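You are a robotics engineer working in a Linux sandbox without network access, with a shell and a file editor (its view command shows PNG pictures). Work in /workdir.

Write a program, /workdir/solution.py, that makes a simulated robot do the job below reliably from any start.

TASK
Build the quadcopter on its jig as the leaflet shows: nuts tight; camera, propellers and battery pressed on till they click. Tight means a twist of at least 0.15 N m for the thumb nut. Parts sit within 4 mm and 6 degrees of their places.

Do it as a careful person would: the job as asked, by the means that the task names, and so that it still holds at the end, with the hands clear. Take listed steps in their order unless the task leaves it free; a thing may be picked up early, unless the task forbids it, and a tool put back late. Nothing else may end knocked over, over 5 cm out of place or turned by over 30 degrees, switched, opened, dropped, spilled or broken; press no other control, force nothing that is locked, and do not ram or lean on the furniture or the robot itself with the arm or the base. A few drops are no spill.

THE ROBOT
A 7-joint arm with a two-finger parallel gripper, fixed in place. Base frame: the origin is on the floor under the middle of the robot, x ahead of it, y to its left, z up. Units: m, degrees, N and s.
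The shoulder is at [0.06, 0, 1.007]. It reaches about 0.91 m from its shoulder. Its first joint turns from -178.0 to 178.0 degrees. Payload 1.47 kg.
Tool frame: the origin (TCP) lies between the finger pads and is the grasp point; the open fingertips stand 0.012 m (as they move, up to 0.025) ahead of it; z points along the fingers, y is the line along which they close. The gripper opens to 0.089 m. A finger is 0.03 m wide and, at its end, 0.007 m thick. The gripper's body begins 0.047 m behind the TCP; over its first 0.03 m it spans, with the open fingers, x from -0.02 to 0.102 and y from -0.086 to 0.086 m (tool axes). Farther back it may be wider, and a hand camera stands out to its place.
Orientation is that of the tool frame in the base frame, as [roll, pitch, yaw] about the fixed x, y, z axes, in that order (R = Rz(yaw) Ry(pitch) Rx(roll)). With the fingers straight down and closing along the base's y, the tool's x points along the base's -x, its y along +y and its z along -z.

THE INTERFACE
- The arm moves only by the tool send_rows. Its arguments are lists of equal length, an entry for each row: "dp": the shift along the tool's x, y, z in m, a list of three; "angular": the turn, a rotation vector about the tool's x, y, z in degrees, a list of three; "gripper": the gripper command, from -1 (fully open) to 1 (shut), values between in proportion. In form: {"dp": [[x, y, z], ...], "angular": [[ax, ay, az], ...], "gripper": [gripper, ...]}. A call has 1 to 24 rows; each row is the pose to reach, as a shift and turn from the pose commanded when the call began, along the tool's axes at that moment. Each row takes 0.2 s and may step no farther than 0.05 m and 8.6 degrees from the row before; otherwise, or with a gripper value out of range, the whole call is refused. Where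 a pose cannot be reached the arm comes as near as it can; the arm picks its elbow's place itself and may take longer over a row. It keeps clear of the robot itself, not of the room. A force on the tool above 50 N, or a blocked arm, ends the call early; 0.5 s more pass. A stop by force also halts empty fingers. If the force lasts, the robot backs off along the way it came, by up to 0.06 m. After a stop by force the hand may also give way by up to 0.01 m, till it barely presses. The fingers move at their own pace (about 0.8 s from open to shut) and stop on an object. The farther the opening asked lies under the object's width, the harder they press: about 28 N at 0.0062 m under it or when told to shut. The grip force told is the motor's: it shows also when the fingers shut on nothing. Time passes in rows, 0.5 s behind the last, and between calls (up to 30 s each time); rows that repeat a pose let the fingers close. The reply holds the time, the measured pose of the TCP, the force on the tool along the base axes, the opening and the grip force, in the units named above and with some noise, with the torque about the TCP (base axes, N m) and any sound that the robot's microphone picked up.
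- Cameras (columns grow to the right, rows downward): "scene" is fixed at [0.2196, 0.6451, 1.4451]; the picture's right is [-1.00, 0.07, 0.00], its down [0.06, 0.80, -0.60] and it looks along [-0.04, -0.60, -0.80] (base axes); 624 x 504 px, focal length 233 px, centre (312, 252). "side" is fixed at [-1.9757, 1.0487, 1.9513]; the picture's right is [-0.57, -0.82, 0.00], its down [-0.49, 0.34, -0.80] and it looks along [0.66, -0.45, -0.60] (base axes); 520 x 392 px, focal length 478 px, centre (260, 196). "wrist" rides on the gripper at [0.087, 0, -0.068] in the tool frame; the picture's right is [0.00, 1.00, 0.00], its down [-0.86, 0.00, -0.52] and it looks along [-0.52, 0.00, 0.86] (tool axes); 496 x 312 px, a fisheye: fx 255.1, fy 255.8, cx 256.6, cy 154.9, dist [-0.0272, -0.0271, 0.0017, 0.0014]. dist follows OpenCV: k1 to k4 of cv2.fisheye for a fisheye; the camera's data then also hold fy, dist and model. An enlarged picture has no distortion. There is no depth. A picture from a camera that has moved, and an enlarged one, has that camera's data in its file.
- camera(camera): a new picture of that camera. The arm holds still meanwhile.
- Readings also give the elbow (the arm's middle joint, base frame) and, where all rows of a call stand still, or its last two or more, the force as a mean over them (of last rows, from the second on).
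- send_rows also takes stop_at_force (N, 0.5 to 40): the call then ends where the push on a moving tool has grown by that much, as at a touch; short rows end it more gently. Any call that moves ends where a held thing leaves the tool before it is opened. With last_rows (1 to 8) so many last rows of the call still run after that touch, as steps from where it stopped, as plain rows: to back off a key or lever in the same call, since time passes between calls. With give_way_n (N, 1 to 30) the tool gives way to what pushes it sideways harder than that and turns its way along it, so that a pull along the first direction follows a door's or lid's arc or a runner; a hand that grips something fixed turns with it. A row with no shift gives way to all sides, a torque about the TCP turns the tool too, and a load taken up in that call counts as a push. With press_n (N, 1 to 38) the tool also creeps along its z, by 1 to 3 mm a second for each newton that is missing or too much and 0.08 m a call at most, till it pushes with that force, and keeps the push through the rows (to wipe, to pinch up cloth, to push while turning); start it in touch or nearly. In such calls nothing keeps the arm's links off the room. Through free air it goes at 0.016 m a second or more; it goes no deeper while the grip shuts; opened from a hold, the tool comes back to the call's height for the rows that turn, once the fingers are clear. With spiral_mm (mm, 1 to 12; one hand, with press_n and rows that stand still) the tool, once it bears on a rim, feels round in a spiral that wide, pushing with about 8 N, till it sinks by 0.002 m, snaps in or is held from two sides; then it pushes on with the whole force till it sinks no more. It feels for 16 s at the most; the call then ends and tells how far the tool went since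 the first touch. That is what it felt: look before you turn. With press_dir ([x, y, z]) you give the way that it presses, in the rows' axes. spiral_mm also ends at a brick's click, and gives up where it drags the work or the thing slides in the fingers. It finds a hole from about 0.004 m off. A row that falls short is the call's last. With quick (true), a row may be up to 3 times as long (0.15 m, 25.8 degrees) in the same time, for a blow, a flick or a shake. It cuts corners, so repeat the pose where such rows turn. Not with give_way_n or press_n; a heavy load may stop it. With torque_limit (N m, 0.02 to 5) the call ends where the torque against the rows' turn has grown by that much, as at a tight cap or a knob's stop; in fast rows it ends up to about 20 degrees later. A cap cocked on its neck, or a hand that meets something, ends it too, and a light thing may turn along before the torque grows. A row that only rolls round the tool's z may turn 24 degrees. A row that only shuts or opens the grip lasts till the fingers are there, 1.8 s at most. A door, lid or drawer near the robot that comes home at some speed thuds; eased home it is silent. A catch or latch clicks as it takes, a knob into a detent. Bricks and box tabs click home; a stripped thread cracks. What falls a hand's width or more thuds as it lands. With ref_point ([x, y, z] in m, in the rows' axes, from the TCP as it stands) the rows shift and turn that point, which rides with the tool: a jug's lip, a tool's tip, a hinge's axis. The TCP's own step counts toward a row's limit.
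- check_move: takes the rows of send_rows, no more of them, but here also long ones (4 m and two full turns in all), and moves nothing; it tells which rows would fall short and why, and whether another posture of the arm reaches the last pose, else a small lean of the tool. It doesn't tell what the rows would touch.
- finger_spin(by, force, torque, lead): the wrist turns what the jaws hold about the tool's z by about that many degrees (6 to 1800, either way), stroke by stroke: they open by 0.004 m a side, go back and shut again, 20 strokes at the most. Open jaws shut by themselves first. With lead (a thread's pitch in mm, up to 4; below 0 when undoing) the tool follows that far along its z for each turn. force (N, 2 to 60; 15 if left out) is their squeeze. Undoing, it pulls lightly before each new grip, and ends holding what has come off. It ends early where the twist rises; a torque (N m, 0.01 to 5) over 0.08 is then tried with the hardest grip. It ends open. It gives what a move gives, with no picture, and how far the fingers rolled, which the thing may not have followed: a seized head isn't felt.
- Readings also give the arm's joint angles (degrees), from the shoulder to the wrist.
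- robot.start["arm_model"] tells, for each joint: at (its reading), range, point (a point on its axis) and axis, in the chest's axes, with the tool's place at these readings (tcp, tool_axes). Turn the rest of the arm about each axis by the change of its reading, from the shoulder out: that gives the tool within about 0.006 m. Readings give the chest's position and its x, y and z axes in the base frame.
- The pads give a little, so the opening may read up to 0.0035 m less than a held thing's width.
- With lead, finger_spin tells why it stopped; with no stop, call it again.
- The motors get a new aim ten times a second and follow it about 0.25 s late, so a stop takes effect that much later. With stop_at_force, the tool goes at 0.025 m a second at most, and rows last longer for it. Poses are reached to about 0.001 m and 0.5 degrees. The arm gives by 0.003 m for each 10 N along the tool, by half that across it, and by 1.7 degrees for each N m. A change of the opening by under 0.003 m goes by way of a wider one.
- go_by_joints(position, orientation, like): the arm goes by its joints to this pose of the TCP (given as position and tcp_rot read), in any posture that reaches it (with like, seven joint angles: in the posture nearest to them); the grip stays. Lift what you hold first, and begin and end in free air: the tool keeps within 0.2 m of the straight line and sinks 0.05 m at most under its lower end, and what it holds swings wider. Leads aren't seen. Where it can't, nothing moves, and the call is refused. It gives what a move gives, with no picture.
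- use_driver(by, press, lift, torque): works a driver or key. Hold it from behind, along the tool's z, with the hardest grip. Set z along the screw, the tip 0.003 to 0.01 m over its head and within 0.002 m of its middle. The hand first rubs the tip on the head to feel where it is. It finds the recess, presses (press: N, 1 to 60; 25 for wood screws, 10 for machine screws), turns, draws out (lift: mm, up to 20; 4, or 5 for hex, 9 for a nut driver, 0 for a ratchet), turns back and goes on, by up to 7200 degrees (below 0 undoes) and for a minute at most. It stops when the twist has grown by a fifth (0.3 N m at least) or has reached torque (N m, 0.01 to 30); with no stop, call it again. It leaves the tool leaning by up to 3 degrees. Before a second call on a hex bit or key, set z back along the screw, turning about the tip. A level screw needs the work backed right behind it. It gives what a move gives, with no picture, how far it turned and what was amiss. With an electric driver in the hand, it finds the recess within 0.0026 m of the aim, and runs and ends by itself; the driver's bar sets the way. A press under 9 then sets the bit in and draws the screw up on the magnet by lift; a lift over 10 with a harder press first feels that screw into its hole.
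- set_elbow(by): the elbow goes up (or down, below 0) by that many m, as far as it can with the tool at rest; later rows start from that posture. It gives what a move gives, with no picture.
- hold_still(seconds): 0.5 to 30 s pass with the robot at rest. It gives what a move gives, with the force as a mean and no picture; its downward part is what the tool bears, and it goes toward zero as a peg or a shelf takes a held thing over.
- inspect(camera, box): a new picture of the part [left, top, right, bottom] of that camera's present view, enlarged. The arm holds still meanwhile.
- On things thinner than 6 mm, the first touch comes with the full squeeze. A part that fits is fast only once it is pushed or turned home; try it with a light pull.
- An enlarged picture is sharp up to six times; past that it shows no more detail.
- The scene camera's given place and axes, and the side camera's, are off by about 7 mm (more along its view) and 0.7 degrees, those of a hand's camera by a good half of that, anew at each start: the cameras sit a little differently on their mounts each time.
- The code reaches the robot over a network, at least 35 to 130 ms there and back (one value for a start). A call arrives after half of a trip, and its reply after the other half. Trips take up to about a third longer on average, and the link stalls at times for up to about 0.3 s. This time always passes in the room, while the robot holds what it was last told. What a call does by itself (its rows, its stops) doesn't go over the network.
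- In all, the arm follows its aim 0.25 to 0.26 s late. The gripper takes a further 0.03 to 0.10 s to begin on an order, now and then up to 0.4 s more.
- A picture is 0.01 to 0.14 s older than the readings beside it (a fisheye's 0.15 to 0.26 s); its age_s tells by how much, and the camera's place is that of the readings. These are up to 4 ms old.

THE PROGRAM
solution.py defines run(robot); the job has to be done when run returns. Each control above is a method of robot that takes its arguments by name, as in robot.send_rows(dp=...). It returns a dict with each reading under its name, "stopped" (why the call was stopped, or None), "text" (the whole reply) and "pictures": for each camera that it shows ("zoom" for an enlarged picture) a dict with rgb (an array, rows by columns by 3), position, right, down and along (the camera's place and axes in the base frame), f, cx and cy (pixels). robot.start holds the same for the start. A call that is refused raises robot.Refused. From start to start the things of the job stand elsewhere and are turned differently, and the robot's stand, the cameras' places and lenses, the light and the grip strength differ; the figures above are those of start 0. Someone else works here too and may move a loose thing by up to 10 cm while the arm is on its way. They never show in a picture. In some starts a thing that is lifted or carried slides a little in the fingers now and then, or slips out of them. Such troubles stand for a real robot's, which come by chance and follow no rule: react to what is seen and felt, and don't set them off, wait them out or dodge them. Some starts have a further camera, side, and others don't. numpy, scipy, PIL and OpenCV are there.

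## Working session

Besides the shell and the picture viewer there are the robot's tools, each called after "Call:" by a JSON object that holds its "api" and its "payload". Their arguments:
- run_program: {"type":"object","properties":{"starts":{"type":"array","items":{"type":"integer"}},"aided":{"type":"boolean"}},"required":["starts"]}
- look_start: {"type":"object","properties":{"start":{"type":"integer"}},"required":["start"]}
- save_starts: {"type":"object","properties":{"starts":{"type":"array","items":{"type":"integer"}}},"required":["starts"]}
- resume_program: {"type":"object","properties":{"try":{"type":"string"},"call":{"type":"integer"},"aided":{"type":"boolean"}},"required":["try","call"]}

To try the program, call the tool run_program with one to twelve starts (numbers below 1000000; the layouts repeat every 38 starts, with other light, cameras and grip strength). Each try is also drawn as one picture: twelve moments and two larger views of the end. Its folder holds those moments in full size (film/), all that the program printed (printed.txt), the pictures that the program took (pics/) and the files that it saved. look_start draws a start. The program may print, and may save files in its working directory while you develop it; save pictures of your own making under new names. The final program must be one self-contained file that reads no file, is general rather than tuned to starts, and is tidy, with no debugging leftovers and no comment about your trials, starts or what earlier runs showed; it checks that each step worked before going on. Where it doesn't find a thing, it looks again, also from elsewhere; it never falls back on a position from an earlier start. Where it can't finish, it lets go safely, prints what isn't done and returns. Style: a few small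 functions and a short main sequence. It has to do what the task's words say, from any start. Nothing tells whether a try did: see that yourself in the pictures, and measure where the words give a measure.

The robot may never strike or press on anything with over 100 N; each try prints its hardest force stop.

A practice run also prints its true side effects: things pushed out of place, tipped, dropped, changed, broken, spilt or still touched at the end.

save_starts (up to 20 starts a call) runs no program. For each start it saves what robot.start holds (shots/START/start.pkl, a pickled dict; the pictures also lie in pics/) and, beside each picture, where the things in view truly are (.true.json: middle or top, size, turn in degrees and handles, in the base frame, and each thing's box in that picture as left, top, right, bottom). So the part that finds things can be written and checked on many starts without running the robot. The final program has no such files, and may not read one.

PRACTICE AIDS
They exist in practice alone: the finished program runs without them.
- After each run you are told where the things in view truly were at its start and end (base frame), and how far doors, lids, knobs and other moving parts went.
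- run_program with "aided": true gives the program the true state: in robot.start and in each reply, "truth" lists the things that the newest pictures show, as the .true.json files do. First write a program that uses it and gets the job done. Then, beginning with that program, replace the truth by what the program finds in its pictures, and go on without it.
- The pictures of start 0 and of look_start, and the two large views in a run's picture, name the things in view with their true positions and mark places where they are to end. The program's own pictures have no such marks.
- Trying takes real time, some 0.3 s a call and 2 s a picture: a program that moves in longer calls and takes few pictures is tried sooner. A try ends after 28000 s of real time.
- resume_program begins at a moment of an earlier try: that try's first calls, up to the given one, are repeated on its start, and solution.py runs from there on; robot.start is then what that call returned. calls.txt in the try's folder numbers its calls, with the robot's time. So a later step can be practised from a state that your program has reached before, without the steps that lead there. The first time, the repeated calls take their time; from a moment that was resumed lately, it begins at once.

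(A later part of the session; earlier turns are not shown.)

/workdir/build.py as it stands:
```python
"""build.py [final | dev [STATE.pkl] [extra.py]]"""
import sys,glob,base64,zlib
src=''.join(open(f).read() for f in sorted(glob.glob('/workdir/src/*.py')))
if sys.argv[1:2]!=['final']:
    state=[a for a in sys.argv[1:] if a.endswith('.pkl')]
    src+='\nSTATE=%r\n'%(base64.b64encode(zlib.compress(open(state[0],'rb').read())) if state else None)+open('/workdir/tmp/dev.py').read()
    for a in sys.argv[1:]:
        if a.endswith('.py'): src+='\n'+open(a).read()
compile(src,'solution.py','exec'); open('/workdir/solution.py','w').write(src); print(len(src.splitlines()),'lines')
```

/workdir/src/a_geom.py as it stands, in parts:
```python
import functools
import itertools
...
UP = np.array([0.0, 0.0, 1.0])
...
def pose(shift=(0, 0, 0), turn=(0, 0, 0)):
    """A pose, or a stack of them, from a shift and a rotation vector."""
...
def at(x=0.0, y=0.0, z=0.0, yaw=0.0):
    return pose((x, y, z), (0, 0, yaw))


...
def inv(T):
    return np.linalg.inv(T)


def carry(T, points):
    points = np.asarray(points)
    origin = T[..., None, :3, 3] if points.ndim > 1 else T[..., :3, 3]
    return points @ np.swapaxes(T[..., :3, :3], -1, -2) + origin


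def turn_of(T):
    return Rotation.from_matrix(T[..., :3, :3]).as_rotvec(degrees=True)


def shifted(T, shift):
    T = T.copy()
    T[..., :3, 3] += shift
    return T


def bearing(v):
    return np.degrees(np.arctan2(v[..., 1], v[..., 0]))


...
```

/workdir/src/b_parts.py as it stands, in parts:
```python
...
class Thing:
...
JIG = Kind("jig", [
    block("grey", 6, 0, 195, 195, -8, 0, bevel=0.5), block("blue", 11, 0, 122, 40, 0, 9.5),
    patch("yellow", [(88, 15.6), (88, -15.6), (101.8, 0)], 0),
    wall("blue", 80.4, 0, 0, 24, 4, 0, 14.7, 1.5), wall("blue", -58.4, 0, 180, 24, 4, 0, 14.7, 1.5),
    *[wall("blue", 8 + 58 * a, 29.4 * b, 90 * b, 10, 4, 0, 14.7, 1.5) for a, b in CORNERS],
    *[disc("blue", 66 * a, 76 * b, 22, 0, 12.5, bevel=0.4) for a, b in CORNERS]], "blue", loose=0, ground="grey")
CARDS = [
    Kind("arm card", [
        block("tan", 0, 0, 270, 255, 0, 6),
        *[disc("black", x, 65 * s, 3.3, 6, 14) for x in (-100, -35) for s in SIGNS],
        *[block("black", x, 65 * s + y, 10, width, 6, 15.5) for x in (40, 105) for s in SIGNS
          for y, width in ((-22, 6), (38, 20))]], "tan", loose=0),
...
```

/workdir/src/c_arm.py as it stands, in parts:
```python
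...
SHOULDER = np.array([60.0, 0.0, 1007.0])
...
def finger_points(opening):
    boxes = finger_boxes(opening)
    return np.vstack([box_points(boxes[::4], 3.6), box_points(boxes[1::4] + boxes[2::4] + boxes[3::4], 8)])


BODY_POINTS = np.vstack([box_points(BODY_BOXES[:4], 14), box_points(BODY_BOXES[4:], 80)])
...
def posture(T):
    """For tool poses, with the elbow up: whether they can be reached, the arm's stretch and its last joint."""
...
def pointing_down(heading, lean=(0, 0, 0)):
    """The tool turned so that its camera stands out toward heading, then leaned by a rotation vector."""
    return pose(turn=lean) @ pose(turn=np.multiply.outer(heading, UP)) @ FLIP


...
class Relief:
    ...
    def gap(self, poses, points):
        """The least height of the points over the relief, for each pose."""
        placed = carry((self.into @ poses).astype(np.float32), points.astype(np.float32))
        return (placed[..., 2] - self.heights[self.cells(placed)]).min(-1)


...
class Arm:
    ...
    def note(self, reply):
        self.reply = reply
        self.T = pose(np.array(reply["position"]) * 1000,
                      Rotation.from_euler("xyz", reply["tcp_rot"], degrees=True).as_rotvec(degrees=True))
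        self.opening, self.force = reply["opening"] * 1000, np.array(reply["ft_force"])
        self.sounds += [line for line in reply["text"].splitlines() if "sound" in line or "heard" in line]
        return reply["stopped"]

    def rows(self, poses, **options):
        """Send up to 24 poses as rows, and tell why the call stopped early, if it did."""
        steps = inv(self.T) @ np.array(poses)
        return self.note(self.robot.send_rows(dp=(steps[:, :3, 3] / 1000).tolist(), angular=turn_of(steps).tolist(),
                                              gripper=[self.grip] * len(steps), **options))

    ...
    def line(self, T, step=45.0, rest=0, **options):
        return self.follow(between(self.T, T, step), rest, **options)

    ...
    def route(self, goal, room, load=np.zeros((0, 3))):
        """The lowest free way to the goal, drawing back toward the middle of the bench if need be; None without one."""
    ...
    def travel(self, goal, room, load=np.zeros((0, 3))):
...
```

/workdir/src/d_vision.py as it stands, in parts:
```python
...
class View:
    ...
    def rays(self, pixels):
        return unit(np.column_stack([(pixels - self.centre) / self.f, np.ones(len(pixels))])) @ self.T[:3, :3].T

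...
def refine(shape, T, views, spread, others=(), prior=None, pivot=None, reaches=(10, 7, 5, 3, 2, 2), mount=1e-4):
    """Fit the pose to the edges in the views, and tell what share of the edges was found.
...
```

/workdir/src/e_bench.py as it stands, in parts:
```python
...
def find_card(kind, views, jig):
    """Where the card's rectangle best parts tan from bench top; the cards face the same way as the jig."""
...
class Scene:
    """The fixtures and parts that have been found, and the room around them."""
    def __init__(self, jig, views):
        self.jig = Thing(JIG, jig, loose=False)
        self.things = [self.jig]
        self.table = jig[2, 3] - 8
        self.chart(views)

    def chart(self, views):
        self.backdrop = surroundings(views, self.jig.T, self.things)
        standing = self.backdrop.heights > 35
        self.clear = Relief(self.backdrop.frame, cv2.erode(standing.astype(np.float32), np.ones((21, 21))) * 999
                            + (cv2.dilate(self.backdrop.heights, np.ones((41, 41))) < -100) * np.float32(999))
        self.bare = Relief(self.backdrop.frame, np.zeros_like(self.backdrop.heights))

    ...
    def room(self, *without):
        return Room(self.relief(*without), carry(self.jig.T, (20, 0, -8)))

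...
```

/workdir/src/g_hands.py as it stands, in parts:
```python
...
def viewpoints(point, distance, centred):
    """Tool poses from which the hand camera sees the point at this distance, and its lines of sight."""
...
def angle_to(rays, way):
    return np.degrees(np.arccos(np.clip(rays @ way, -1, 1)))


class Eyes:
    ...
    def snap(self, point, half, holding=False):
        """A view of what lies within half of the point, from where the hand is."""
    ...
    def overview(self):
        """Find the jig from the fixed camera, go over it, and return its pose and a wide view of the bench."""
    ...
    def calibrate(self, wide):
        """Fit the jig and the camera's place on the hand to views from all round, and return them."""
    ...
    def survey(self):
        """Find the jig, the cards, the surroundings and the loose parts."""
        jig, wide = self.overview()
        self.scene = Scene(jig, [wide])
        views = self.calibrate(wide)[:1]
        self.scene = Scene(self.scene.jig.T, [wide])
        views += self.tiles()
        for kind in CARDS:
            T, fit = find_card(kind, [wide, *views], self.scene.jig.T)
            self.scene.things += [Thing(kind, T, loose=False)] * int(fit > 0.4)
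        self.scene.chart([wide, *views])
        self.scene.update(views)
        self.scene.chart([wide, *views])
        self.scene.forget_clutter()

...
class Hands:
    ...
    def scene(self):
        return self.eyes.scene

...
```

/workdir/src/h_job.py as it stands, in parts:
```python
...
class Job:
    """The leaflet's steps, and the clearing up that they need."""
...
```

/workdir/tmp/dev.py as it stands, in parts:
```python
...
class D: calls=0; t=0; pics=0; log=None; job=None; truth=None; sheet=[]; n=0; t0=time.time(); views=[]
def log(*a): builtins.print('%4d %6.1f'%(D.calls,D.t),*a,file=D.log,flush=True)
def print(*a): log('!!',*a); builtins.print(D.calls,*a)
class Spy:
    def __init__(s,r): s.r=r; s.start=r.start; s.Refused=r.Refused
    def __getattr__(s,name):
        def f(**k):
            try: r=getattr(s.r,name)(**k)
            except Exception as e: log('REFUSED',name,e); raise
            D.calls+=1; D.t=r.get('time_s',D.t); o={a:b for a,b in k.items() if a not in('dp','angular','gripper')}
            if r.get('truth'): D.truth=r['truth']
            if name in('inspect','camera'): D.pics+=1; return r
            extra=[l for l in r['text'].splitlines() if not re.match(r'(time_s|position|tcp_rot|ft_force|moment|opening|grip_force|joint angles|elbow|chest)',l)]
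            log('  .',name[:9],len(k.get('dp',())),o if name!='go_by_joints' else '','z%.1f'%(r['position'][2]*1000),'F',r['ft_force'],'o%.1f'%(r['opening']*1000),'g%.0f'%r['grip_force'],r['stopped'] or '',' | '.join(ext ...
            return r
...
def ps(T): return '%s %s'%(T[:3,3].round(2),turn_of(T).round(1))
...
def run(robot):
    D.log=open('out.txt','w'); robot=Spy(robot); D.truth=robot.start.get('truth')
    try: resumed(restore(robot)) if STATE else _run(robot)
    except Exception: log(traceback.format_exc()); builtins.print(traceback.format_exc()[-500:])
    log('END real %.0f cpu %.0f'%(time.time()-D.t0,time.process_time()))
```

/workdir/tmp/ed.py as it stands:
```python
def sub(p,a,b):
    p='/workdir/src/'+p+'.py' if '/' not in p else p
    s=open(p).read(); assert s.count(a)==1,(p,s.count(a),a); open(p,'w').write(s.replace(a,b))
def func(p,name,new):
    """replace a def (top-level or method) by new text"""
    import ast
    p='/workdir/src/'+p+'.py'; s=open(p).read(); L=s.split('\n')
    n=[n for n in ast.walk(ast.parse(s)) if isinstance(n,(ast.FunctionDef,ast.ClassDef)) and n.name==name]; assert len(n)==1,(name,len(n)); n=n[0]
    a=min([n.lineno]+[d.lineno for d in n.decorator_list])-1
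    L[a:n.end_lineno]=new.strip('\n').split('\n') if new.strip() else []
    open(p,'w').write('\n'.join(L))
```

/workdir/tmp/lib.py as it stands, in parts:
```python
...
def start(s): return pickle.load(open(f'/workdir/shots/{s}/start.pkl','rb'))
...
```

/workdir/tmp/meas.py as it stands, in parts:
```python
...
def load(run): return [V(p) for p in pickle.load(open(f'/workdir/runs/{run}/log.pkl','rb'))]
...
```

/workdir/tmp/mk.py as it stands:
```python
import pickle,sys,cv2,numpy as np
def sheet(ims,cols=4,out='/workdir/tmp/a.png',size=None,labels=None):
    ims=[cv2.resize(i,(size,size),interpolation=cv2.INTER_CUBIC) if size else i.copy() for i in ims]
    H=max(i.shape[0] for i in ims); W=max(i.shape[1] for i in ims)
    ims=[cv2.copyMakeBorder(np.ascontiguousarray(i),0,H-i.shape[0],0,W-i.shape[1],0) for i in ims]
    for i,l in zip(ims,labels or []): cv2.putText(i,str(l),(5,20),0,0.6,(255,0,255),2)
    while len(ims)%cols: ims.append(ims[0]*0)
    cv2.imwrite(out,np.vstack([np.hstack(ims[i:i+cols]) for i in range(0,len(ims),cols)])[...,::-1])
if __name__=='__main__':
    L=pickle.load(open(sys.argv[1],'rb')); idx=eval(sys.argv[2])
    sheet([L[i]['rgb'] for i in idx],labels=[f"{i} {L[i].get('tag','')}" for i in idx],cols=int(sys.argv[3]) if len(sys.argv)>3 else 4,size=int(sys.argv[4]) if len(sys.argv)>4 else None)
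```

View /workdir/tmp/a.png

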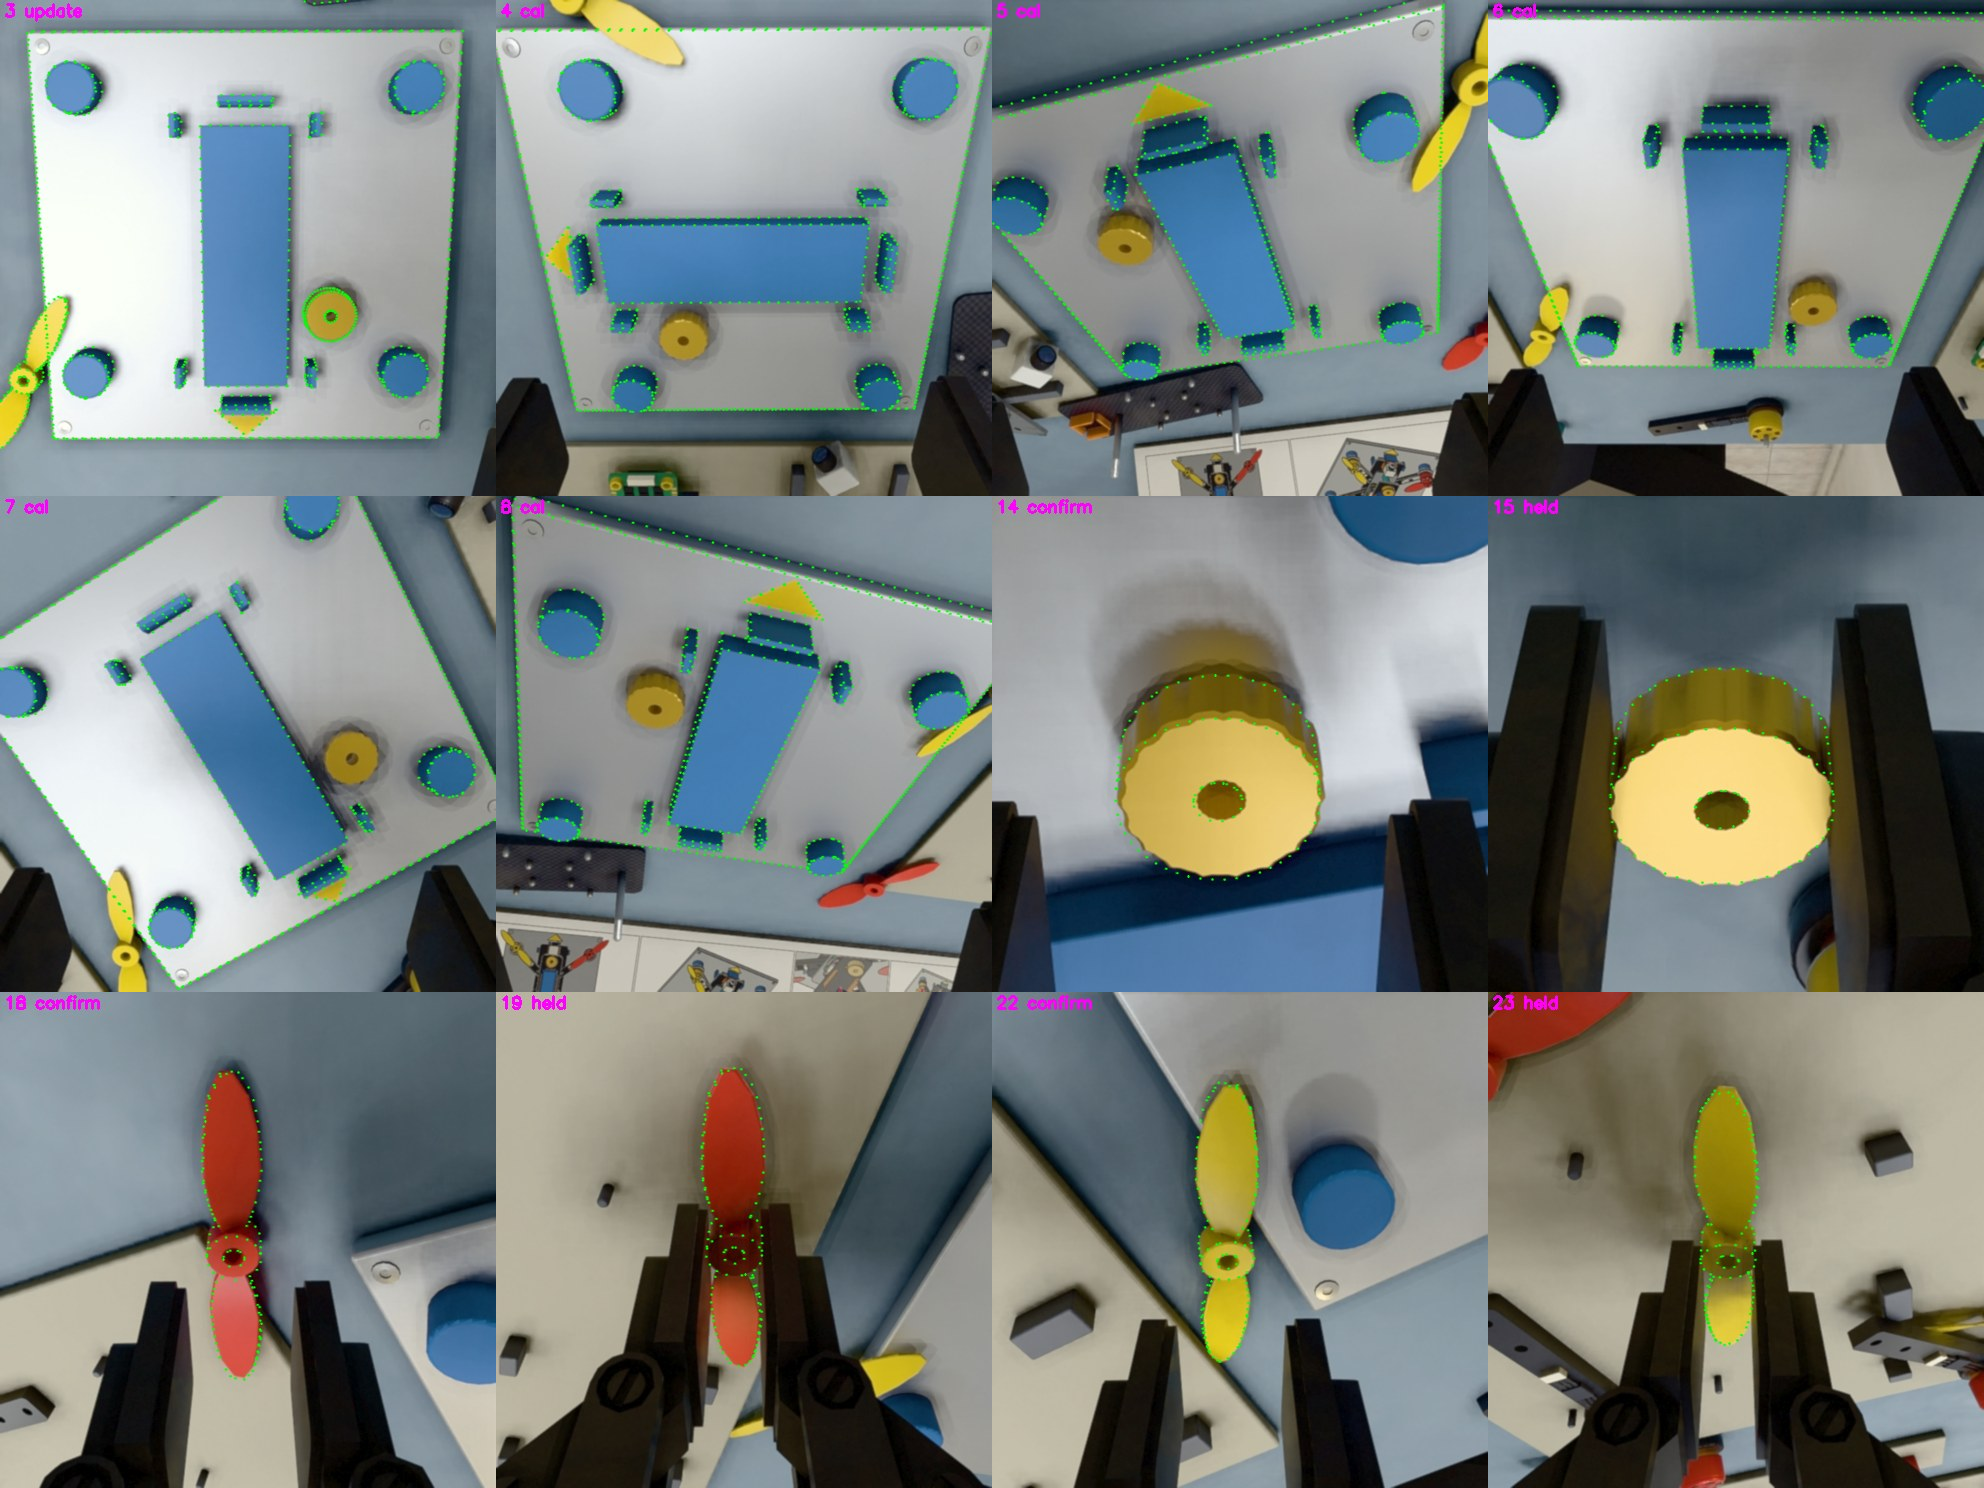

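```bash
cd /workdir && cat > tmp/x1.py <<'E'
def _run(robot):
    job=Job(robot); eyes,arm=job.eyes,job.arm
    jig,wide=eyes.overview(); eyes.scene=Scene(jig,[wide]); eyes.calibrate(wide); J=eyes.scene.jig
    rec=[]
    def shot(tag):
        v=eyes.snap(J.middle,100); T,f=refine(JIG.shape,J.T,[v],(5,5,5,2,2,2),reaches=(7,5,3,2,2))
        d=carry(inv(v.T),carry(T,(0,0,5)))-carry(inv(v.T),carry(J.T,(0,0,5)))
        log('SHOT',tag,v.index,'camframe',d,'turn',turn_of(inv(J.T)@T),'tcp',ps(inv(A)@arm.T),arm.reply['joint angles'],D.last.get('age_s'))
    A=shifted(pointing_down(bearing(J.middle-SHOULDER)+20),J.middle+[0,0,120]); room=eyes.scene.room()
    arm.travel(A,room); shot('arrive'); shot('again')
    for t in (1,3): arm.note(robot.hold_still(seconds=t)); shot('hold%d'%t)
    for k in range(3): arm.rows([arm.T]*2); log('ZERO',ps(inv(A)@arm.T))
    for ax in range(3):
        for d in (.2,.2,.5,.5,1,-.2,-.2,-.5,-.5,-1):
            B=arm.T.copy(); arm.rows([B@pose(np.eye(3)[ax]*d)]*2); log('STEP',ax,d,ps(inv(B)@arm.T),'abs',ps(inv(A)@arm.T))
    for k in range(8): arm.line(A,rest=1); log('TRIM',ps(inv(A)@arm.T))
    for sh,tu in (((40,0,0),(0,0,0)),((-40,0,0),(0,0,0)),((0,40,0),(0,0,0)),((0,-40,0),(0,0,0)),((0,0,30),(0,0,0)),((0,0,-40),(0,0,0)),((0,0,0),(0,0,30)),((0,0,0),(0,0,-30)),((0,0,0),(0,15,0)),((0,0,0),(0,-15,0)),((0,0,0),(15,0,0)),((0,0,0),(-15,0,0))):
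        arm.line(A@pose(sh,tu),rest=1); arm.line(A,rest=2); shot((sh,tu))
    B=A@pose((0,0,40)); arm.line(A,rest=2)
    for k in range(1,14): arm.rows([A@at(z=2*k-1),A@at(z=2*k)]); log('DOWN',ps(inv(A)@arm.T))
    log(arm.reply['text'])
E
python build.py tmp/x1.py
```

```text
1685 lines
```

Call:
{"api": "run_program", "payload": {"starts": [2], "aided": true}}

```text
start 2: the program ran to its end; ended at 34 s after 19 calls; force stops 0; side effects: none; picture: runs/010_start2/film.png
truly, at the start (base frame, m): bottom plate middle [0.625, 0.362, 0.768], turned 50.0 degrees; red motor arm middle [0.237, 0.667, 0.76], turned -146.0 degrees; yellow motor arm middle [0.299, 0.576, 0.761], turned 140.0 degrees; yellow motor arm middle [0.329, 0.213, 0.755], turned -27.0 degrees; red motor arm middle [0.168, 0.506, 0.766], turned 173.0 degrees; spacer sleeve middle [0.231, 0.289, 0.752], turned 40.0 degrees; spacer sleeve middle [0.627, 0.124, 0.758], turned 12.0 degrees; clamp plate middle [0.673, 0.246, 0.761], turned 139.0 degrees; speed controller board middle [0.532, 0.171, 0.756], turned -45.0 degrees; flight controller board middle [0.578, 0.115, 0.756], turned -45.0 degrees; top plate middle [0.736, 0.136, 0.759], turned -45.0 degrees; red propeller middle [0.447, 0.491, 0.746], turned -166.0 degrees; yellow propeller middle [0.336, 0.356, 0.746], turned 19.0 degrees; yellow propeller middle [0.157, 0.482, 0.751], turned 40.0 degrees; red propeller middle [0.344, 0.703, 0.744], turned -52.0 degrees; thumb nut middle [0.465, 0.275, 0.754], turned 57.0 degrees
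truly, at the end (base frame, m): bottom plate middle [0.625, 0.362, 0.768], turned 50.0 degrees; red motor arm middle [0.237, 0.667, 0.76], turned -146.0 degrees; yellow motor arm middle [0.299, 0.576, 0.761], turned 140.0 degrees; yellow motor arm middle [0.329, 0.213, 0.755], turned -27.0 degrees; red motor arm middle [0.168, 0.506, 0.766], turned 173.0 degrees; spacer sleeve middle [0.231, 0.289, 0.752], turned 40.0 degrees; spacer sleeve middle [0.627, 0.124, 0.758], turned 12.0 degrees; clamp plate middle [0.673, 0.246, 0.761], turned 139.0 degrees; speed controller board middle [0.532, 0.171, 0.756], turned -45.0 degrees; flight controller board middle [0.578, 0.115, 0.756], turned -45.0 degrees; top plate middle [0.736, 0.136, 0.759], turned -45.0 degrees; red propeller middle [0.447, 0.491, 0.746], turned -166.0 degrees; yellow propeller middle [0.336, 0.356, 0.746], turned 19.0 degrees; yellow propeller middle [0.157, 0.482, 0.751], turned 40.0 degrees; red propeller middle [0.344, 0.703, 0.744], turned -52.0 degrees; thumb nut middle [0.465, 0.275, 0.754], turned 57.0 degrees
Traceback (most recent call last):
  File "solution.py", line 1661, in run
    try: resumed(restore(robot)) if STATE else _run(robot)
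                                               ~~~~^^^^^^^
  File "solution.py", line 1674, in _run
    arm.travel(A,room); shot('arrive'); shot('again')
    ~~~~~~~~~~^^^^^^^^
  File "solution.py", line 578, in travel
    raise Trouble(f"the arm did not get to its goal: {stopped}")
<run_path>.Trouble: the arm did not get to its goal: there is no free way
```

```bash
cd /workdir && grep -v '^ *[0-9]* *[0-9.]*   \. ' runs/010_start2/out.txt | cut -c12-220 | sed 's/  */ /g'
```

```text
 calibrated [ 2.29 -2.61 -4.43] [0. 0.2 0.2] [463.89 328.03 748.49] [ 0. 0. -135.]
 Traceback (most recent call last):
ution.py", line 1661, in run
sumed(restore(robot)) if STATE else _run(robot)
 ~~~~^^^^^^^
ution.py", line 1674, in _run
vel(A,room); shot('arrive'); shot('again')
~~~^^^^^^^^
ution.py", line 578, in travel
rouble(f"the arm did not get to its goal: {stopped}")
Trouble: the arm did not get to its goal: there is no free way

 END real 31 cpu 5
```

```bash
cd /workdir/tmp && python - <<'E'
from ed import *
sub('e_bench','''        self.table = jig[2, 3] - 8
        self.chart(views)''','''        self.table = jig[2, 3] - 8
        for kind in CARDS:
            T, fit = find_card(kind, views, jig)
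            self.things += [Thing(kind, T, loose=False)] * int(fit > 0.4)
        self.chart(views)''')
sub('g_hands','''        for kind in CARDS:
            T, fit = find_card(kind, [wide, *views], self.scene.jig.T)
            self.scene.things += [Thing(kind, T, loose=False)] * int(fit > 0.4)
        self.scene.chart([wide, *views])
''','''        self.scene = Scene(self.scene.jig.T, [wide, *views])
''')
sub('/workdir/tmp/dev.py',"def print(*a): log('!!',*a); builtins.print(D.calls,*a)","""def print(*a):
    log('!!',*a); builtins.print(D.calls,*a); D.n+=1
    if D.n>D.limit: raise KeyboardInterrupt""")
sub('/workdir/tmp/dev.py',"n=0; t0","n=0; limit=5; t0")
sub('/workdir/tmp/dev.py',"except Exception: log(traceback.format_exc()); builtins.print(traceback.format_exc()[-500:])","except (Exception,KeyboardInterrupt): log(traceback.format_exc()); builtins.print(traceback.format_exc()[-120:])")
sub('/workdir/tmp/dev.py',"|elbow|chest)","|elbow|chest|joints allow|mean force)")
E
cd ..; sed -i 's/^import functools$/import functools/' src/a_geom.py; python - <<'E'
s=open('/workdir/build.py').read()
s=s.replace("compile(src","if sys.argv[1:2]!=['final']: src=\"import os\\nos.environ['OPENBLAS_NUM_THREADS']=os.environ['OMP_NUM_THREADS']='1'\\n\"+src+'\\ncv2.setNumThreads(1)\\n'\ncompile(src")
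open('/workdir/build.py','w').write(s)
E
python build.py tmp/x1.py
```

```text
1691 lines
```

Call:
{"api": "run_program", "payload": {"starts": [2], "aided": true}}

```text
start 2: the program ran to its end; ended at 129 s after 117 calls; force stops 0; side effects: none; picture: runs/011_start2/film.png
truly, at the start (base frame, m): bottom plate middle [0.625, 0.362, 0.768], turned 50.0 degrees; red motor arm middle [0.237, 0.667, 0.76], turned -146.0 degrees; yellow motor arm middle [0.299, 0.576, 0.761], turned 140.0 degrees; yellow motor arm middle [0.329, 0.213, 0.755], turned -27.0 degrees; red motor arm middle [0.168, 0.506, 0.766], turned 173.0 degrees; spacer sleeve middle [0.231, 0.289, 0.752], turned 40.0 degrees; spacer sleeve middle [0.627, 0.124, 0.758], turned 12.0 degrees; clamp plate middle [0.673, 0.246, 0.761], turned 139.0 degrees; speed controller board middle [0.532, 0.171, 0.756], turned -45.0 degrees; flight controller board middle [0.578, 0.115, 0.756], turned -45.0 degrees; top plate middle [0.736, 0.136, 0.759], turned -45.0 degrees; red propeller middle [0.447, 0.491, 0.746], turned -166.0 degrees; yellow propeller middle [0.336, 0.356, 0.746], turned 19.0 degrees; yellow propeller middle [0.157, 0.482, 0.751], turned 40.0 degrees; red propeller middle [0.344, 0.703, 0.744], turned -52.0 degrees; thumb nut middle [0.465, 0.275, 0.754], turned 57.0 degrees
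truly, at the end (base frame, m): bottom plate middle [0.625, 0.362, 0.768], turned 50.0 degrees; red motor arm middle [0.237, 0.667, 0.76], turned -146.0 degrees; yellow motor arm middle [0.299, 0.576, 0.761], turned 140.0 degrees; yellow motor arm middle [0.329, 0.213, 0.755], turned -27.0 degrees; red motor arm middle [0.168, 0.506, 0.766], turned 173.0 degrees; spacer sleeve middle [0.231, 0.289, 0.752], turned 40.0 degrees; spacer sleeve middle [0.627, 0.124, 0.758], turned 12.0 degrees; clamp plate middle [0.673, 0.246, 0.761], turned 139.0 degrees; speed controller board middle [0.532, 0.171, 0.756], turned -45.0 degrees; flight controller board middle [0.578, 0.115, 0.756], turned -45.0 degrees; top plate middle [0.736, 0.136, 0.759], turned -45.0 degrees; red propeller middle [0.447, 0.491, 0.746], turned -166.0 degrees; yellow propeller middle [0.336, 0.356, 0.746], turned 19.0 degrees; yellow propeller middle [0.157, 0.482, 0.751], turned 40.0 degrees; red propeller middle [0.344, 0.703, 0.744], turned -52.0 degrees; thumb nut middle [0.465, 0.275, 0.754], turned 57.0 degrees
```

```bash
cd /workdir && grep -v '^ *[0-9]* *[0-9.]*   \. ' runs/011_start2/out.txt | cut -c12-220 | sed 's/  */ /g'
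```

```text
 calibrated [ 1.88 -2.78 -4.6 ] [-0. 0.3 0.2] [463.75 327.89 748.56] [ 0. 0. -135.]
 SHOT arrive 9 camframe [-0.12 -0.1 -0.49] turn [0.08 0.05 0.01] tcp [ 0.49 -0.07 -0.69] [-0.1 0. -0.4] [27.8, 14.9, 11.9, 114.9, -4.0, 50.5, -17.5] 0.172
 SHOT again 10 camframe [-0.2 -0.08 -0.48] turn [0.08 0.06 0.03] tcp [ 0.49 -0.07 -0.69] [-0.1 0. -0.4] [27.8, 14.9, 11.9, 114.9, -4.0, 50.5, -17.5] 0.166
 SHOT hold1 11 camframe [-0.18 -0.05 -0.43] turn [0.08 0.06 0.03] tcp [ 0.41 -0.02 -0.79] [-0.1 0. -0.4] [27.8, 14.9, 11.9, 114.9, -4.0, 50.5, -17.5] 0.157
 SHOT hold3 12 camframe [-0.18 -0.05 -0.4 ] turn [0.09 0.05 0.03] tcp [ 0.49 -0.07 -0.79] [-0.1 0. -0.4] [27.8, 14.9, 11.9, 114.9, -4.0, 50.5, -17.5] 0.162
 ZERO [ 0.49 -0.07 -0.79] [-0.1 0. -0.4]
 ZERO [ 0.49 -0.07 -0.79] [-0.1 0. -0.4]
 ZERO [ 0.49 -0.07 -0.79] [-0.1 0. -0.4]
 STEP 0 0.2 [-0.09 0.05 0. ] [-0. 0. -0.] abs [ 0.41 -0.02 -0.79] [-0.1 0. -0.4]
 STEP 0 0.2 [ 0.09 -0.05 -0. ] [-0. 0. -0.] abs [ 0.49 -0.07 -0.79] [-0.1 0. -0.4]
 STEP 0 0.5 [-0.09 0.05 0. ] [-0. 0. -0.] abs [ 0.41 -0.02 -0.79] [-0.1 0. -0.4]
 STEP 0 0.5 [ 0.67 -0.63 0.1 ] [-0. 0. -0.] abs [ 1.07 -0.65 -0.69] [-0.1 0. -0.4]
 STEP 0 1 [ 1.48 -0.06 -0.1 ] [-0. 0. -0.] abs [ 2.55 -0.72 -0.79] [-0.1 0. -0.4]
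 STEP 0 -0.2 [-0.14 -0.03 -0.1 ] [-0. 0. -0.] abs [ 2.41 -0.76 -0.89] [-0.1 0. -0.4]
 STEP 0 -0.2 [0.05 0.09 0. ] [-0. 0. -0.] abs [ 2.46 -0.67 -0.89] [-0.1 0. -0.4]
 STEP 0 -0.5 [-0.05 -0.09 0.1 ] [-0. 0. -0.] abs [ 2.41 -0.76 -0.79] [-0.1 0. -0.4]
 STEP 0 -0.5 [ 0.05 0.09 -0.1 ] [-0. 0. -0.] abs [ 2.46 -0.67 -0.89] [-0.1 0. -0.4]
 STEP 0 -1 [-1.68 -0.29 0.2 ] [-0. 0. -0.] abs [ 0.78 -0.94 -0.69] [-0.1 0. -0.4]
 STEP 1 0.2 [0.1 0.17 0.9 ] [-0. 0. -0.] abs [ 0.89 -0.77 0.21] [-0.1 0. -0.4]
 STEP 1 0.2 [-0.81 0.6 0. ] [ 0. -0. 0.1] abs [ 0.08 -0.17 0.21] [-0.1 0. -0.3]
 STEP 1 0.5 [-0. -0. 0.] [-0. 0. -0.1] abs [ 0.08 -0.17 0.21] [-0.1 0. -0.4]
 STEP 1 0.5 [ 0.6 0.81 -0.9 ] [ 0. -0. 0.1] abs [ 0.68 0.63 -0.69] [-0.1 0. -0.3]
 STEP 1 1 [-0.52 1.47 0.2 ] [ 0. -0. -0.] abs [ 0.17 2.11 -0.49] [-0.1 0. -0.3]
 STEP 1 -0.2 [ 0.03 -0.14 -0. ] [-0. 0. -0.1] abs [ 0.2 1.97 -0.49] [-0.1 0. -0.4]
 STEP 1 -0.2 [-0.46 -0.77 -0. ] [-0. 0. -0.] abs [-0.26 1.2 -0.49] [-0.1 0. -0.4]
 STEP 1 -0.5 [ 0. 0. -0.] [-0. 0. -0.] abs [-0.26 1.2 -0.49] [-0.1 0. -0.4]
 STEP 1 -0.5 [ 0.64 -0.49 -0.1 ] [-0. 0. -0.] abs [ 0.37 0.7 -0.59] [-0.1 0. -0.4]
 STEP 1 -1 [-0.65 -0.9 -0. ] [-0. 0. -0.] abs [-0.28 -0.19 -0.59] [-0.1 0. -0.4]
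 STEP 2 0.2 [-0.6 -0.81 -0. ] [0. 0.1 0. ] abs [-0.88 -1. -0.59] [-0.1 0.1 -0.4]
 STEP 2 0.2 [-0.09 0.05 -0. ] [-0. -0.1 -0. ] abs [-0.97 -0.94 -0.59] [-0.1 0. -0.4]
 STEP 2 0.5 [0.7 0.98 1. ] [ 0. -0. 0.1] abs [-0.26 0.03 0.41] [-0.1 0. -0.3]
 STEP 2 0.5 [ 0.98 -0.7 0.9 ] [-0. 0. -0.1] abs [ 0.71 -0.67 1.31] [-0.1 0. -0.4]
 STEP 2 1 [ 0. -0. 0.9] [-0. 0. -0.] abs [ 0.71 -0.67 2.21] [-0.1 0. -0.4]
 STEP 2 -0.2 [-0.83 0.96 0. ] [ 0. -0. 0.1] abs [-0.11 0.29 2.21] [-0.1 0. -0.3]
 STEP 2 -0.2 [ 0.05 -0.5 -0.7 ] [-0. 0. -0.1] abs [-0.06 -0.21 1.51] [-0.1 0. -0.4]
 STEP 2 -0.5 [-0.09 0.05 0.1 ] [-0. 0. -0.] abs [-0.14 -0.16 1.61] [-0.1 0. -0.4]
 STEP 2 -0.5 [ 0.32 0.16 -1.4 ] [-0. 0. -0.] abs [ 0.18 -0. 0.21] [-0.1 0. -0.4]
 STEP 2 -1 [-0.14 -0.03 -0.9 ] [-0. 0. -0.] abs [ 0.05 -0.04 -0.69] [-0.1 0. -0.4]
 TRIM [0.1 0.05 0.31] [-0.1 -0. 0.1]
 TRIM [0.23 0.08 0.21] [-0.1 -0. 0.1]
 TRIM [-0.57 -1.06 -0.69] [-0.1 -0. 0.1]
 TRIM [0.46 1.23 0.11] [ 0.3 0.1 -0.2]
 TRIM [-0.25 0.26 0.11] [ 0.4 0.1 -0.2]
 TRIM [-0.13 0.07 0.01] [-0.3 -0. 0.3]
 TRIM [-0.16 -0.38 0.01] [ 0.1 -0.3 -0.2]
 TRIM [ 0.08 -0.17 0.01] [-0.3 -0. 0.3]
 SHOT ((40, 0, 0), (0, 0, 0)) 13 camframe [-0.24 -0. -0.3 ] turn [0.09 0.05 0.02] tcp [-1.09 0.41 -0.59] [0.1 0.2 0.1] [27.3, 14.6, 12.3, 115.3, -3.8, 50.3, -17.3] 0.168
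 SHOT ((-40, 0, 0), (0, 0, 0)) 14 camframe [-0.16 -0.1 -0.46] turn [ 0.07 0.04 -0.02] tcp [ 0.15 -1.03 1.81] [0.1 0. 0. ] [27.2, 15.2, 12.6, 114.9, -4.1, 50.4, -17.0] 0.177
 SHOT ((0, 40, 0), (0, 0, 0)) 15 camframe [ 0.16 -0.09 -0.4 ] turn [0.07 0.05 0.01] tcp [ 0.58 -0.12 -0.19] [0. 0. 0.] [27.1, 15.1, 12.7, 114.8, -4.3, 50.6, -16.9] 0.169
 SHOT ((0, -40, 0), (0, 0, 0)) 16 camframe [-0.2 -0.27 -0.42] turn [0.07 0.08 0.05] tcp [-1.03 1.66 -0.19] [-0. -0. 0.] [26.8, 14.9, 12.7, 115.0, -4.2, 50.6, -17.2] 0.165
 SHOT ((0, 0, 30), (0, 0, 0)) 17 camframe [-0.13 -0.08 -0.28] turn [0.09 0.02 0.04] tcp [1.68 0.74 1.01] [-0. -0. 0.] [26.9, 15.4, 12.9, 114.6, -4.4, 50.5, -16.8] 0.183
 SHOT ((0, 0, -40), (0, 0, 0)) 18 camframe [-0.14 -0.14 -0.4 ] turn [0.1 0.05 0.04] tcp [ 0.03 -0.26 -1.39] [-0. -0. 0.] [26.6, 14.9, 13.2, 114.8, -4.4, 50.8, -16.8] 0.172
 SHOT ((0, 0, 0), (0, 0, 30)) 19 camframe [-0.1 -0.07 -0.43] turn [0.1 0.05 0.01] tcp [-0.07 0.74 -0.19] [-0. -0. -0.2] [26.2, 15.0, 13.5, 114.9, -4.5, 50.5, -17.0] 0.181
 SHOT ((0, 0, 0), (0, 0, -30)) 20 camframe [ 0.02 -0.31 -0.52] turn [0.06 0.05 0.04] tcp [-0.19 -0.82 0.41] [ 0.1 -0.1 0.1] [26.0, 15.1, 13.8, 114.9, -4.5, 50.6, -16.6] 0.169
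 SHOT ((0, 0, 0), (0, 15, 0)) 21 camframe [-0.3 -0.06 -0.67] turn [0.06 0.07 0.02] tcp [0.25 0.31 0.21] [ 0.3 -0.2 -0.1] [25.6, 15.3, 14.1, 114.6, -4.5, 50.9, -17.0] 0.173
 SHOT ((0, 0, 0), (0, -15, 0)) 22 camframe [-0.37 -0.07 -0.41] turn [0.07 0.04 0.02] tcp [ 0.1 -0.53 -0.69] [ 0.2 -0.1 0.1] [28.5, 14.9, 11.1, 114.7, -3.5, 50.9, -17.3] 0.179
 SHOT ((0, 0, 0), (15, 0, 0)) 23 camframe [-0.07 0.11 -0.14] turn [0.1 0.04 0.05] tcp [ 0.25 -0.86 -0.49] [-0.2 0.2 0. ] [28.6, 14.7, 11.1, 115.2, -3.8, 50.2, -17.1] 0.186
 SHOT ((0, 0, 0), (-15, 0, 0)) 24 camframe [-0.06 -0.09 -0.27] turn [0.1 0.05 0.03] tcp [-0.45 -0.09 0.21] [-0.2 -0. 0. ] [28.6, 14.8, 11.1, 115.1, -3.9, 50.4, -17.2] 0.159
 DOWN [0.22 0.44 1.31] [ 0.2 -0.3 0. ]
 DOWN [ 0.06 -0.98 3.31] [-0.2 0.1 0. ]
 DOWN [-0.18 0.56 6.21] [-0.2 -0. 0. ]
 DOWN [-0.19 -0.24 7.91] [0.5 0.1 0.1]
 DOWN [ 0.13 0.5 11.11] [-0.2 -0. 0. ]
 DOWN [-0.78 -0.24 12.01] [-0.2 -0. 0.1]
 DOWN [ 1.43 -0.05 14.11] [ 0.2 0.1 -0.3]
 DOWN [-1.31 0.43 16.31] [0.2 0.1 0.2]
 DOWN [ 0.2 -0.94 18.11] [-0.1 -0.3 -0.4]
 DOWN [ 0.42 0.79 20.01] [0.2 0.1 0.2]
 DOWN [-0.37 -0.14 21.41] [-0.5 -0. 0.1]
 DOWN [ 0.41 -0.02 23.31] [0.2 0.1 0.2]
 DOWN [ 0.8 -0.14 26.31] [ 0.3 0.1 -0.3]
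 time_s: 129.2
0.4598, 0.3244, 0.8456]
179.7, -0.1, 59.3]
-0.3, -0.2, 0.1]
.05, 0.0, 0.01]
0885
 0.0
s: [28.5, 17.5, 11.1, 116.2, -4.2, 46.8, -17.4]
761, 0.0713, 1.2687]
w a turn about the tool's z of: [200.0, -190.0]
ion: [-0.0002, -0.0, 1.0071]
 [[1.0, 0.0, 0.0], [0.0, 1.0, 0.0], [0.0, 0.0, 1.0]]
 END real 104 cpu 4
```

```bash
cd /workdir && cat > tmp/x2.py <<'E'
def _run(robot):
    job=Job(robot); eyes,arm=job.eyes,job.arm
    jig,wide=eyes.overview(); eyes.scene=Scene(jig,[wide]); eyes.calibrate(wide); J=eyes.scene.jig
    rec=[]; room=eyes.scene.room(); rng=np.random.default_rng(1); poses=[]
    while len(poses)<36:
        d=rng.uniform(170,330); tools,rays=viewpoints(J.middle,d,False); k=rng.integers(len(tools)); fine,st,r=posture(tools[k])
        if fine and abs(r)<165 and angle_to(rays[k],-UP)<50 and room.wide.gap(tools[k:k+1],np.vstack([BODY_POINTS,finger_points(89)]))[0]>40: poses.append((float(r),tools[k]))
    poses=sorted(poses[:18],key=lambda p:-p[0])+sorted(poses[18:],key=lambda p:p[0])
    for r,T in poses:
        if not arm.route(T,room): continue
        arm.travel(T,room); v=eyes.snap(J.middle,100); T,f=refine(JIG.shape,J.T,[v],(15,15,15,4,4,4),reaches=(9,7,5,3,3,2,2))
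        rec.append(dict(index=v.index,seen=inv(v.T)@T,cam=v.T@inv(eyes.correction),tool=arm.T,q=arm.reply['joint angles'],f=f,elbow=arm.reply['elbow']))
    pickle.dump((rec,J.T,eyes.correction,robot.start['arm_model']),open('rec.pkl','wb'))
E
python build.py tmp/x2.py
```

```text
1683 lines
```

Call:
{"api": "run_program", "payload": {"starts": [2,4], "aided": true}}

```text
start 2: the program ran to its end; ended at 125 s after 90 calls; force stops 0; side effects: none; picture: runs/012_start2/film.png
truly, at the start (base frame, m): bottom plate middle [0.625, 0.362, 0.768], turned 50.0 degrees; red motor arm middle [0.237, 0.667, 0.76], turned -146.0 degrees; yellow motor arm middle [0.299, 0.576, 0.761], turned 140.0 degrees; yellow motor arm middle [0.329, 0.213, 0.755], turned -27.0 degrees; red motor arm middle [0.168, 0.506, 0.766], turned 173.0 degrees; spacer sleeve middle [0.231, 0.289, 0.752], turned 40.0 degrees; spacer sleeve middle [0.627, 0.124, 0.758], turned 12.0 degrees; clamp plate middle [0.673, 0.246, 0.761], turned 139.0 degrees; speed controller board middle [0.532, 0.171, 0.756], turned -45.0 degrees; flight controller board middle [0.578, 0.115, 0.756], turned -45.0 degrees; top plate middle [0.736, 0.136, 0.759], turned -45.0 degrees; red propeller middle [0.447, 0.491, 0.746], turned -166.0 degrees; yellow propeller middle [0.336, 0.356, 0.746], turned 19.0 degrees; yellow propeller middle [0.157, 0.482, 0.751], turned 40.0 degrees; red propeller middle [0.344, 0.703, 0.744], turned -52.0 degrees; thumb nut middle [0.465, 0.275, 0.754], turned 57.0 degrees
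truly, at the end (base frame, m): bottom plate middle [0.625, 0.362, 0.768], turned 50.0 degrees; red motor arm middle [0.237, 0.667, 0.76], turned -146.0 degrees; yellow motor arm middle [0.299, 0.576, 0.761], turned 140.0 degrees; yellow motor arm middle [0.329, 0.213, 0.755], turned -27.0 degrees; red motor arm middle [0.168, 0.506, 0.766], turned 173.0 degrees; spacer sleeve middle [0.231, 0.289, 0.752], turned 40.0 degrees; spacer sleeve middle [0.627, 0.124, 0.758], turned 12.0 degrees; clamp plate middle [0.673, 0.246, 0.761], turned 139.0 degrees; speed controller board middle [0.532, 0.171, 0.756], turned -45.0 degrees; flight controller board middle [0.578, 0.115, 0.756], turned -45.0 degrees; top plate middle [0.736, 0.136, 0.759], turned -45.0 degrees; red propeller middle [0.447, 0.491, 0.746], turned -166.0 degrees; yellow propeller middle [0.336, 0.356, 0.746], turned 19.0 degrees; yellow propeller middle [0.157, 0.482, 0.751], turned 40.0 degrees; red propeller middle [0.344, 0.703, 0.744], turned -52.0 degrees; thumb nut middle [0.465, 0.275, 0.754], turned 57.0 degrees

start 4: the program ran to its end; ended at 126 s after 90 calls; force stops 0; side effects: none; picture: runs/012_start4/film.png
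truly, at the start (base frame, m): bottom plate middle [0.603, -0.261, 0.769], turned 4.0 degrees; red motor arm middle [0.275, 0.172, 0.758], turned 96.0 degrees; yellow motor arm middle [0.46, -0.033, 0.763], turned -83.0 degrees; yellow motor arm middle [0.452, 0.196, 0.761], turned -47.0 degrees; red motor arm middle [0.565, 0.059, 0.76], turned -83.0 degrees; spacer sleeve middle [0.538, -0.328, 0.758], turned -173.0 degrees; spacer sleeve middle [0.272, -0.099, 0.752], turned 112.0 degrees; clamp plate middle [0.598, -0.414, 0.76], turned 101.0 degrees; speed controller board middle [0.402, -0.312, 0.756], turned -91.0 degrees; flight controller board middle [0.395, -0.384, 0.756], turned -91.0 degrees; top plate middle [0.521, -0.481, 0.759], turned -91.0 degrees; red propeller middle [0.315, -0.16, 0.744], turned -101.0 degrees; yellow propeller middle [0.692, 0.177, 0.744], turned 67.0 degrees; yellow propeller middle [0.42, -0.217, 0.752], turned -43.0 degrees; red propeller middle [0.524, 0.203, 0.75], turned -85.0 degrees; thumb nut middle [0.419, -0.521, 0.752], turned -109.0 degrees
truly, at the end (base frame, m): bottom plate middle [0.603, -0.261, 0.769], turned 4.0 degrees; red motor arm middle [0.275, 0.172, 0.758], turned 96.0 degrees; yellow motor arm middle [0.46, -0.033, 0.763], turned -83.0 degrees; yellow motor arm middle [0.452, 0.196, 0.761], turned -47.0 degrees; red motor arm middle [0.565, 0.059, 0.76], turned -83.0 degrees; spacer sleeve middle [0.538, -0.328, 0.758], turned -173.0 degrees; spacer sleeve middle [0.272, -0.099, 0.752], turned 112.0 degrees; clamp plate middle [0.598, -0.414, 0.76], turned 101.0 degrees; speed controller board middle [0.402, -0.312, 0.756], turned -91.0 degrees; flight controller board middle [0.395, -0.384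, 0.756], turned -91.0 degrees; top plate middle [0.521, -0.481, 0.759], turned -91.0 degrees; red propeller middle [0.315, -0.16, 0.744], turned -101.0 degrees; yellow propeller middle [0.692, 0.177, 0.744], turned 67.0 degrees; yellow propeller middle [0.42, -0.217, 0.752], turned -43.0 degrees; red propeller middle [0.524, 0.203, 0.75], turned -85.0 degrees; thumb nut middle [0.419, -0.521, 0.752], turned -109.0 degrees
```

```bash
cd /workdir/tmp && python - <<'E'
from lib import *
rec,J,X,am=pickle.load(open('../runs/012_start2/rec.pkl','rb')); print(am); print(len(rec))
for r in rec[:3]: print((inv(r['tool'])@r['cam']).round(3)[:3].ravel())
E
```

```text
{'at': [43.12, -15.25, -1.94, 112.78, -0.52, 82.46, -138.7], 'range': [[-175.0, 175.0], [-116.0, 118.0], [-175.0, 175.0], [-3.0, 181.0], [-175.0, 175.0], [-95.0, 178.0], [-175.0, 175.0]], 'point': [[0.06, 0.0, 0.0], [0.06, 0.0, 0.0], [0.0037, -0.0527, 0.2827], [0.0419, -0.0194, 0.2965], [0.3051, 0.2109, 0.3284], [0.3051, 0.2109, 0.3284], [0.3621, 0.2611, 0.2314]], 'axis': [[0.0, 0.0, 1.0], [-0.6835, 0.73, 0.0], [-0.192, -0.1798, 0.9648], [-0.6592, 0.7519, 0.0089], [0.7447, 0.6544, -0.1312], [-0.6601, 0.7512, 0.0], [0.0, 0.0, -1.0]], 'slides': [False, False, False, False, False, False, False], 'tcp': [0.3621, 0.2611, 0.0816], 'tool_axes': [[-1.0, -0.0001, 0.0], [-0.0001, 1.0, 0.0], [0.0, 0.0, -1.0]]}
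36
[ -0.    -0.86  -0.52  86.75   1.    -0.    -0.    -0.94  -0.    -0.52   0.86 -68.34]
[ -0.    -0.86  -0.52  87.12   1.    -0.    -0.    -0.47  -0.    -0.52   0.86 -68.33]
[ -0.    -0.86  -0.52  86.74   1.    -0.    -0.    -0.65  -0.    -0.52   0.86 -68.15]
```

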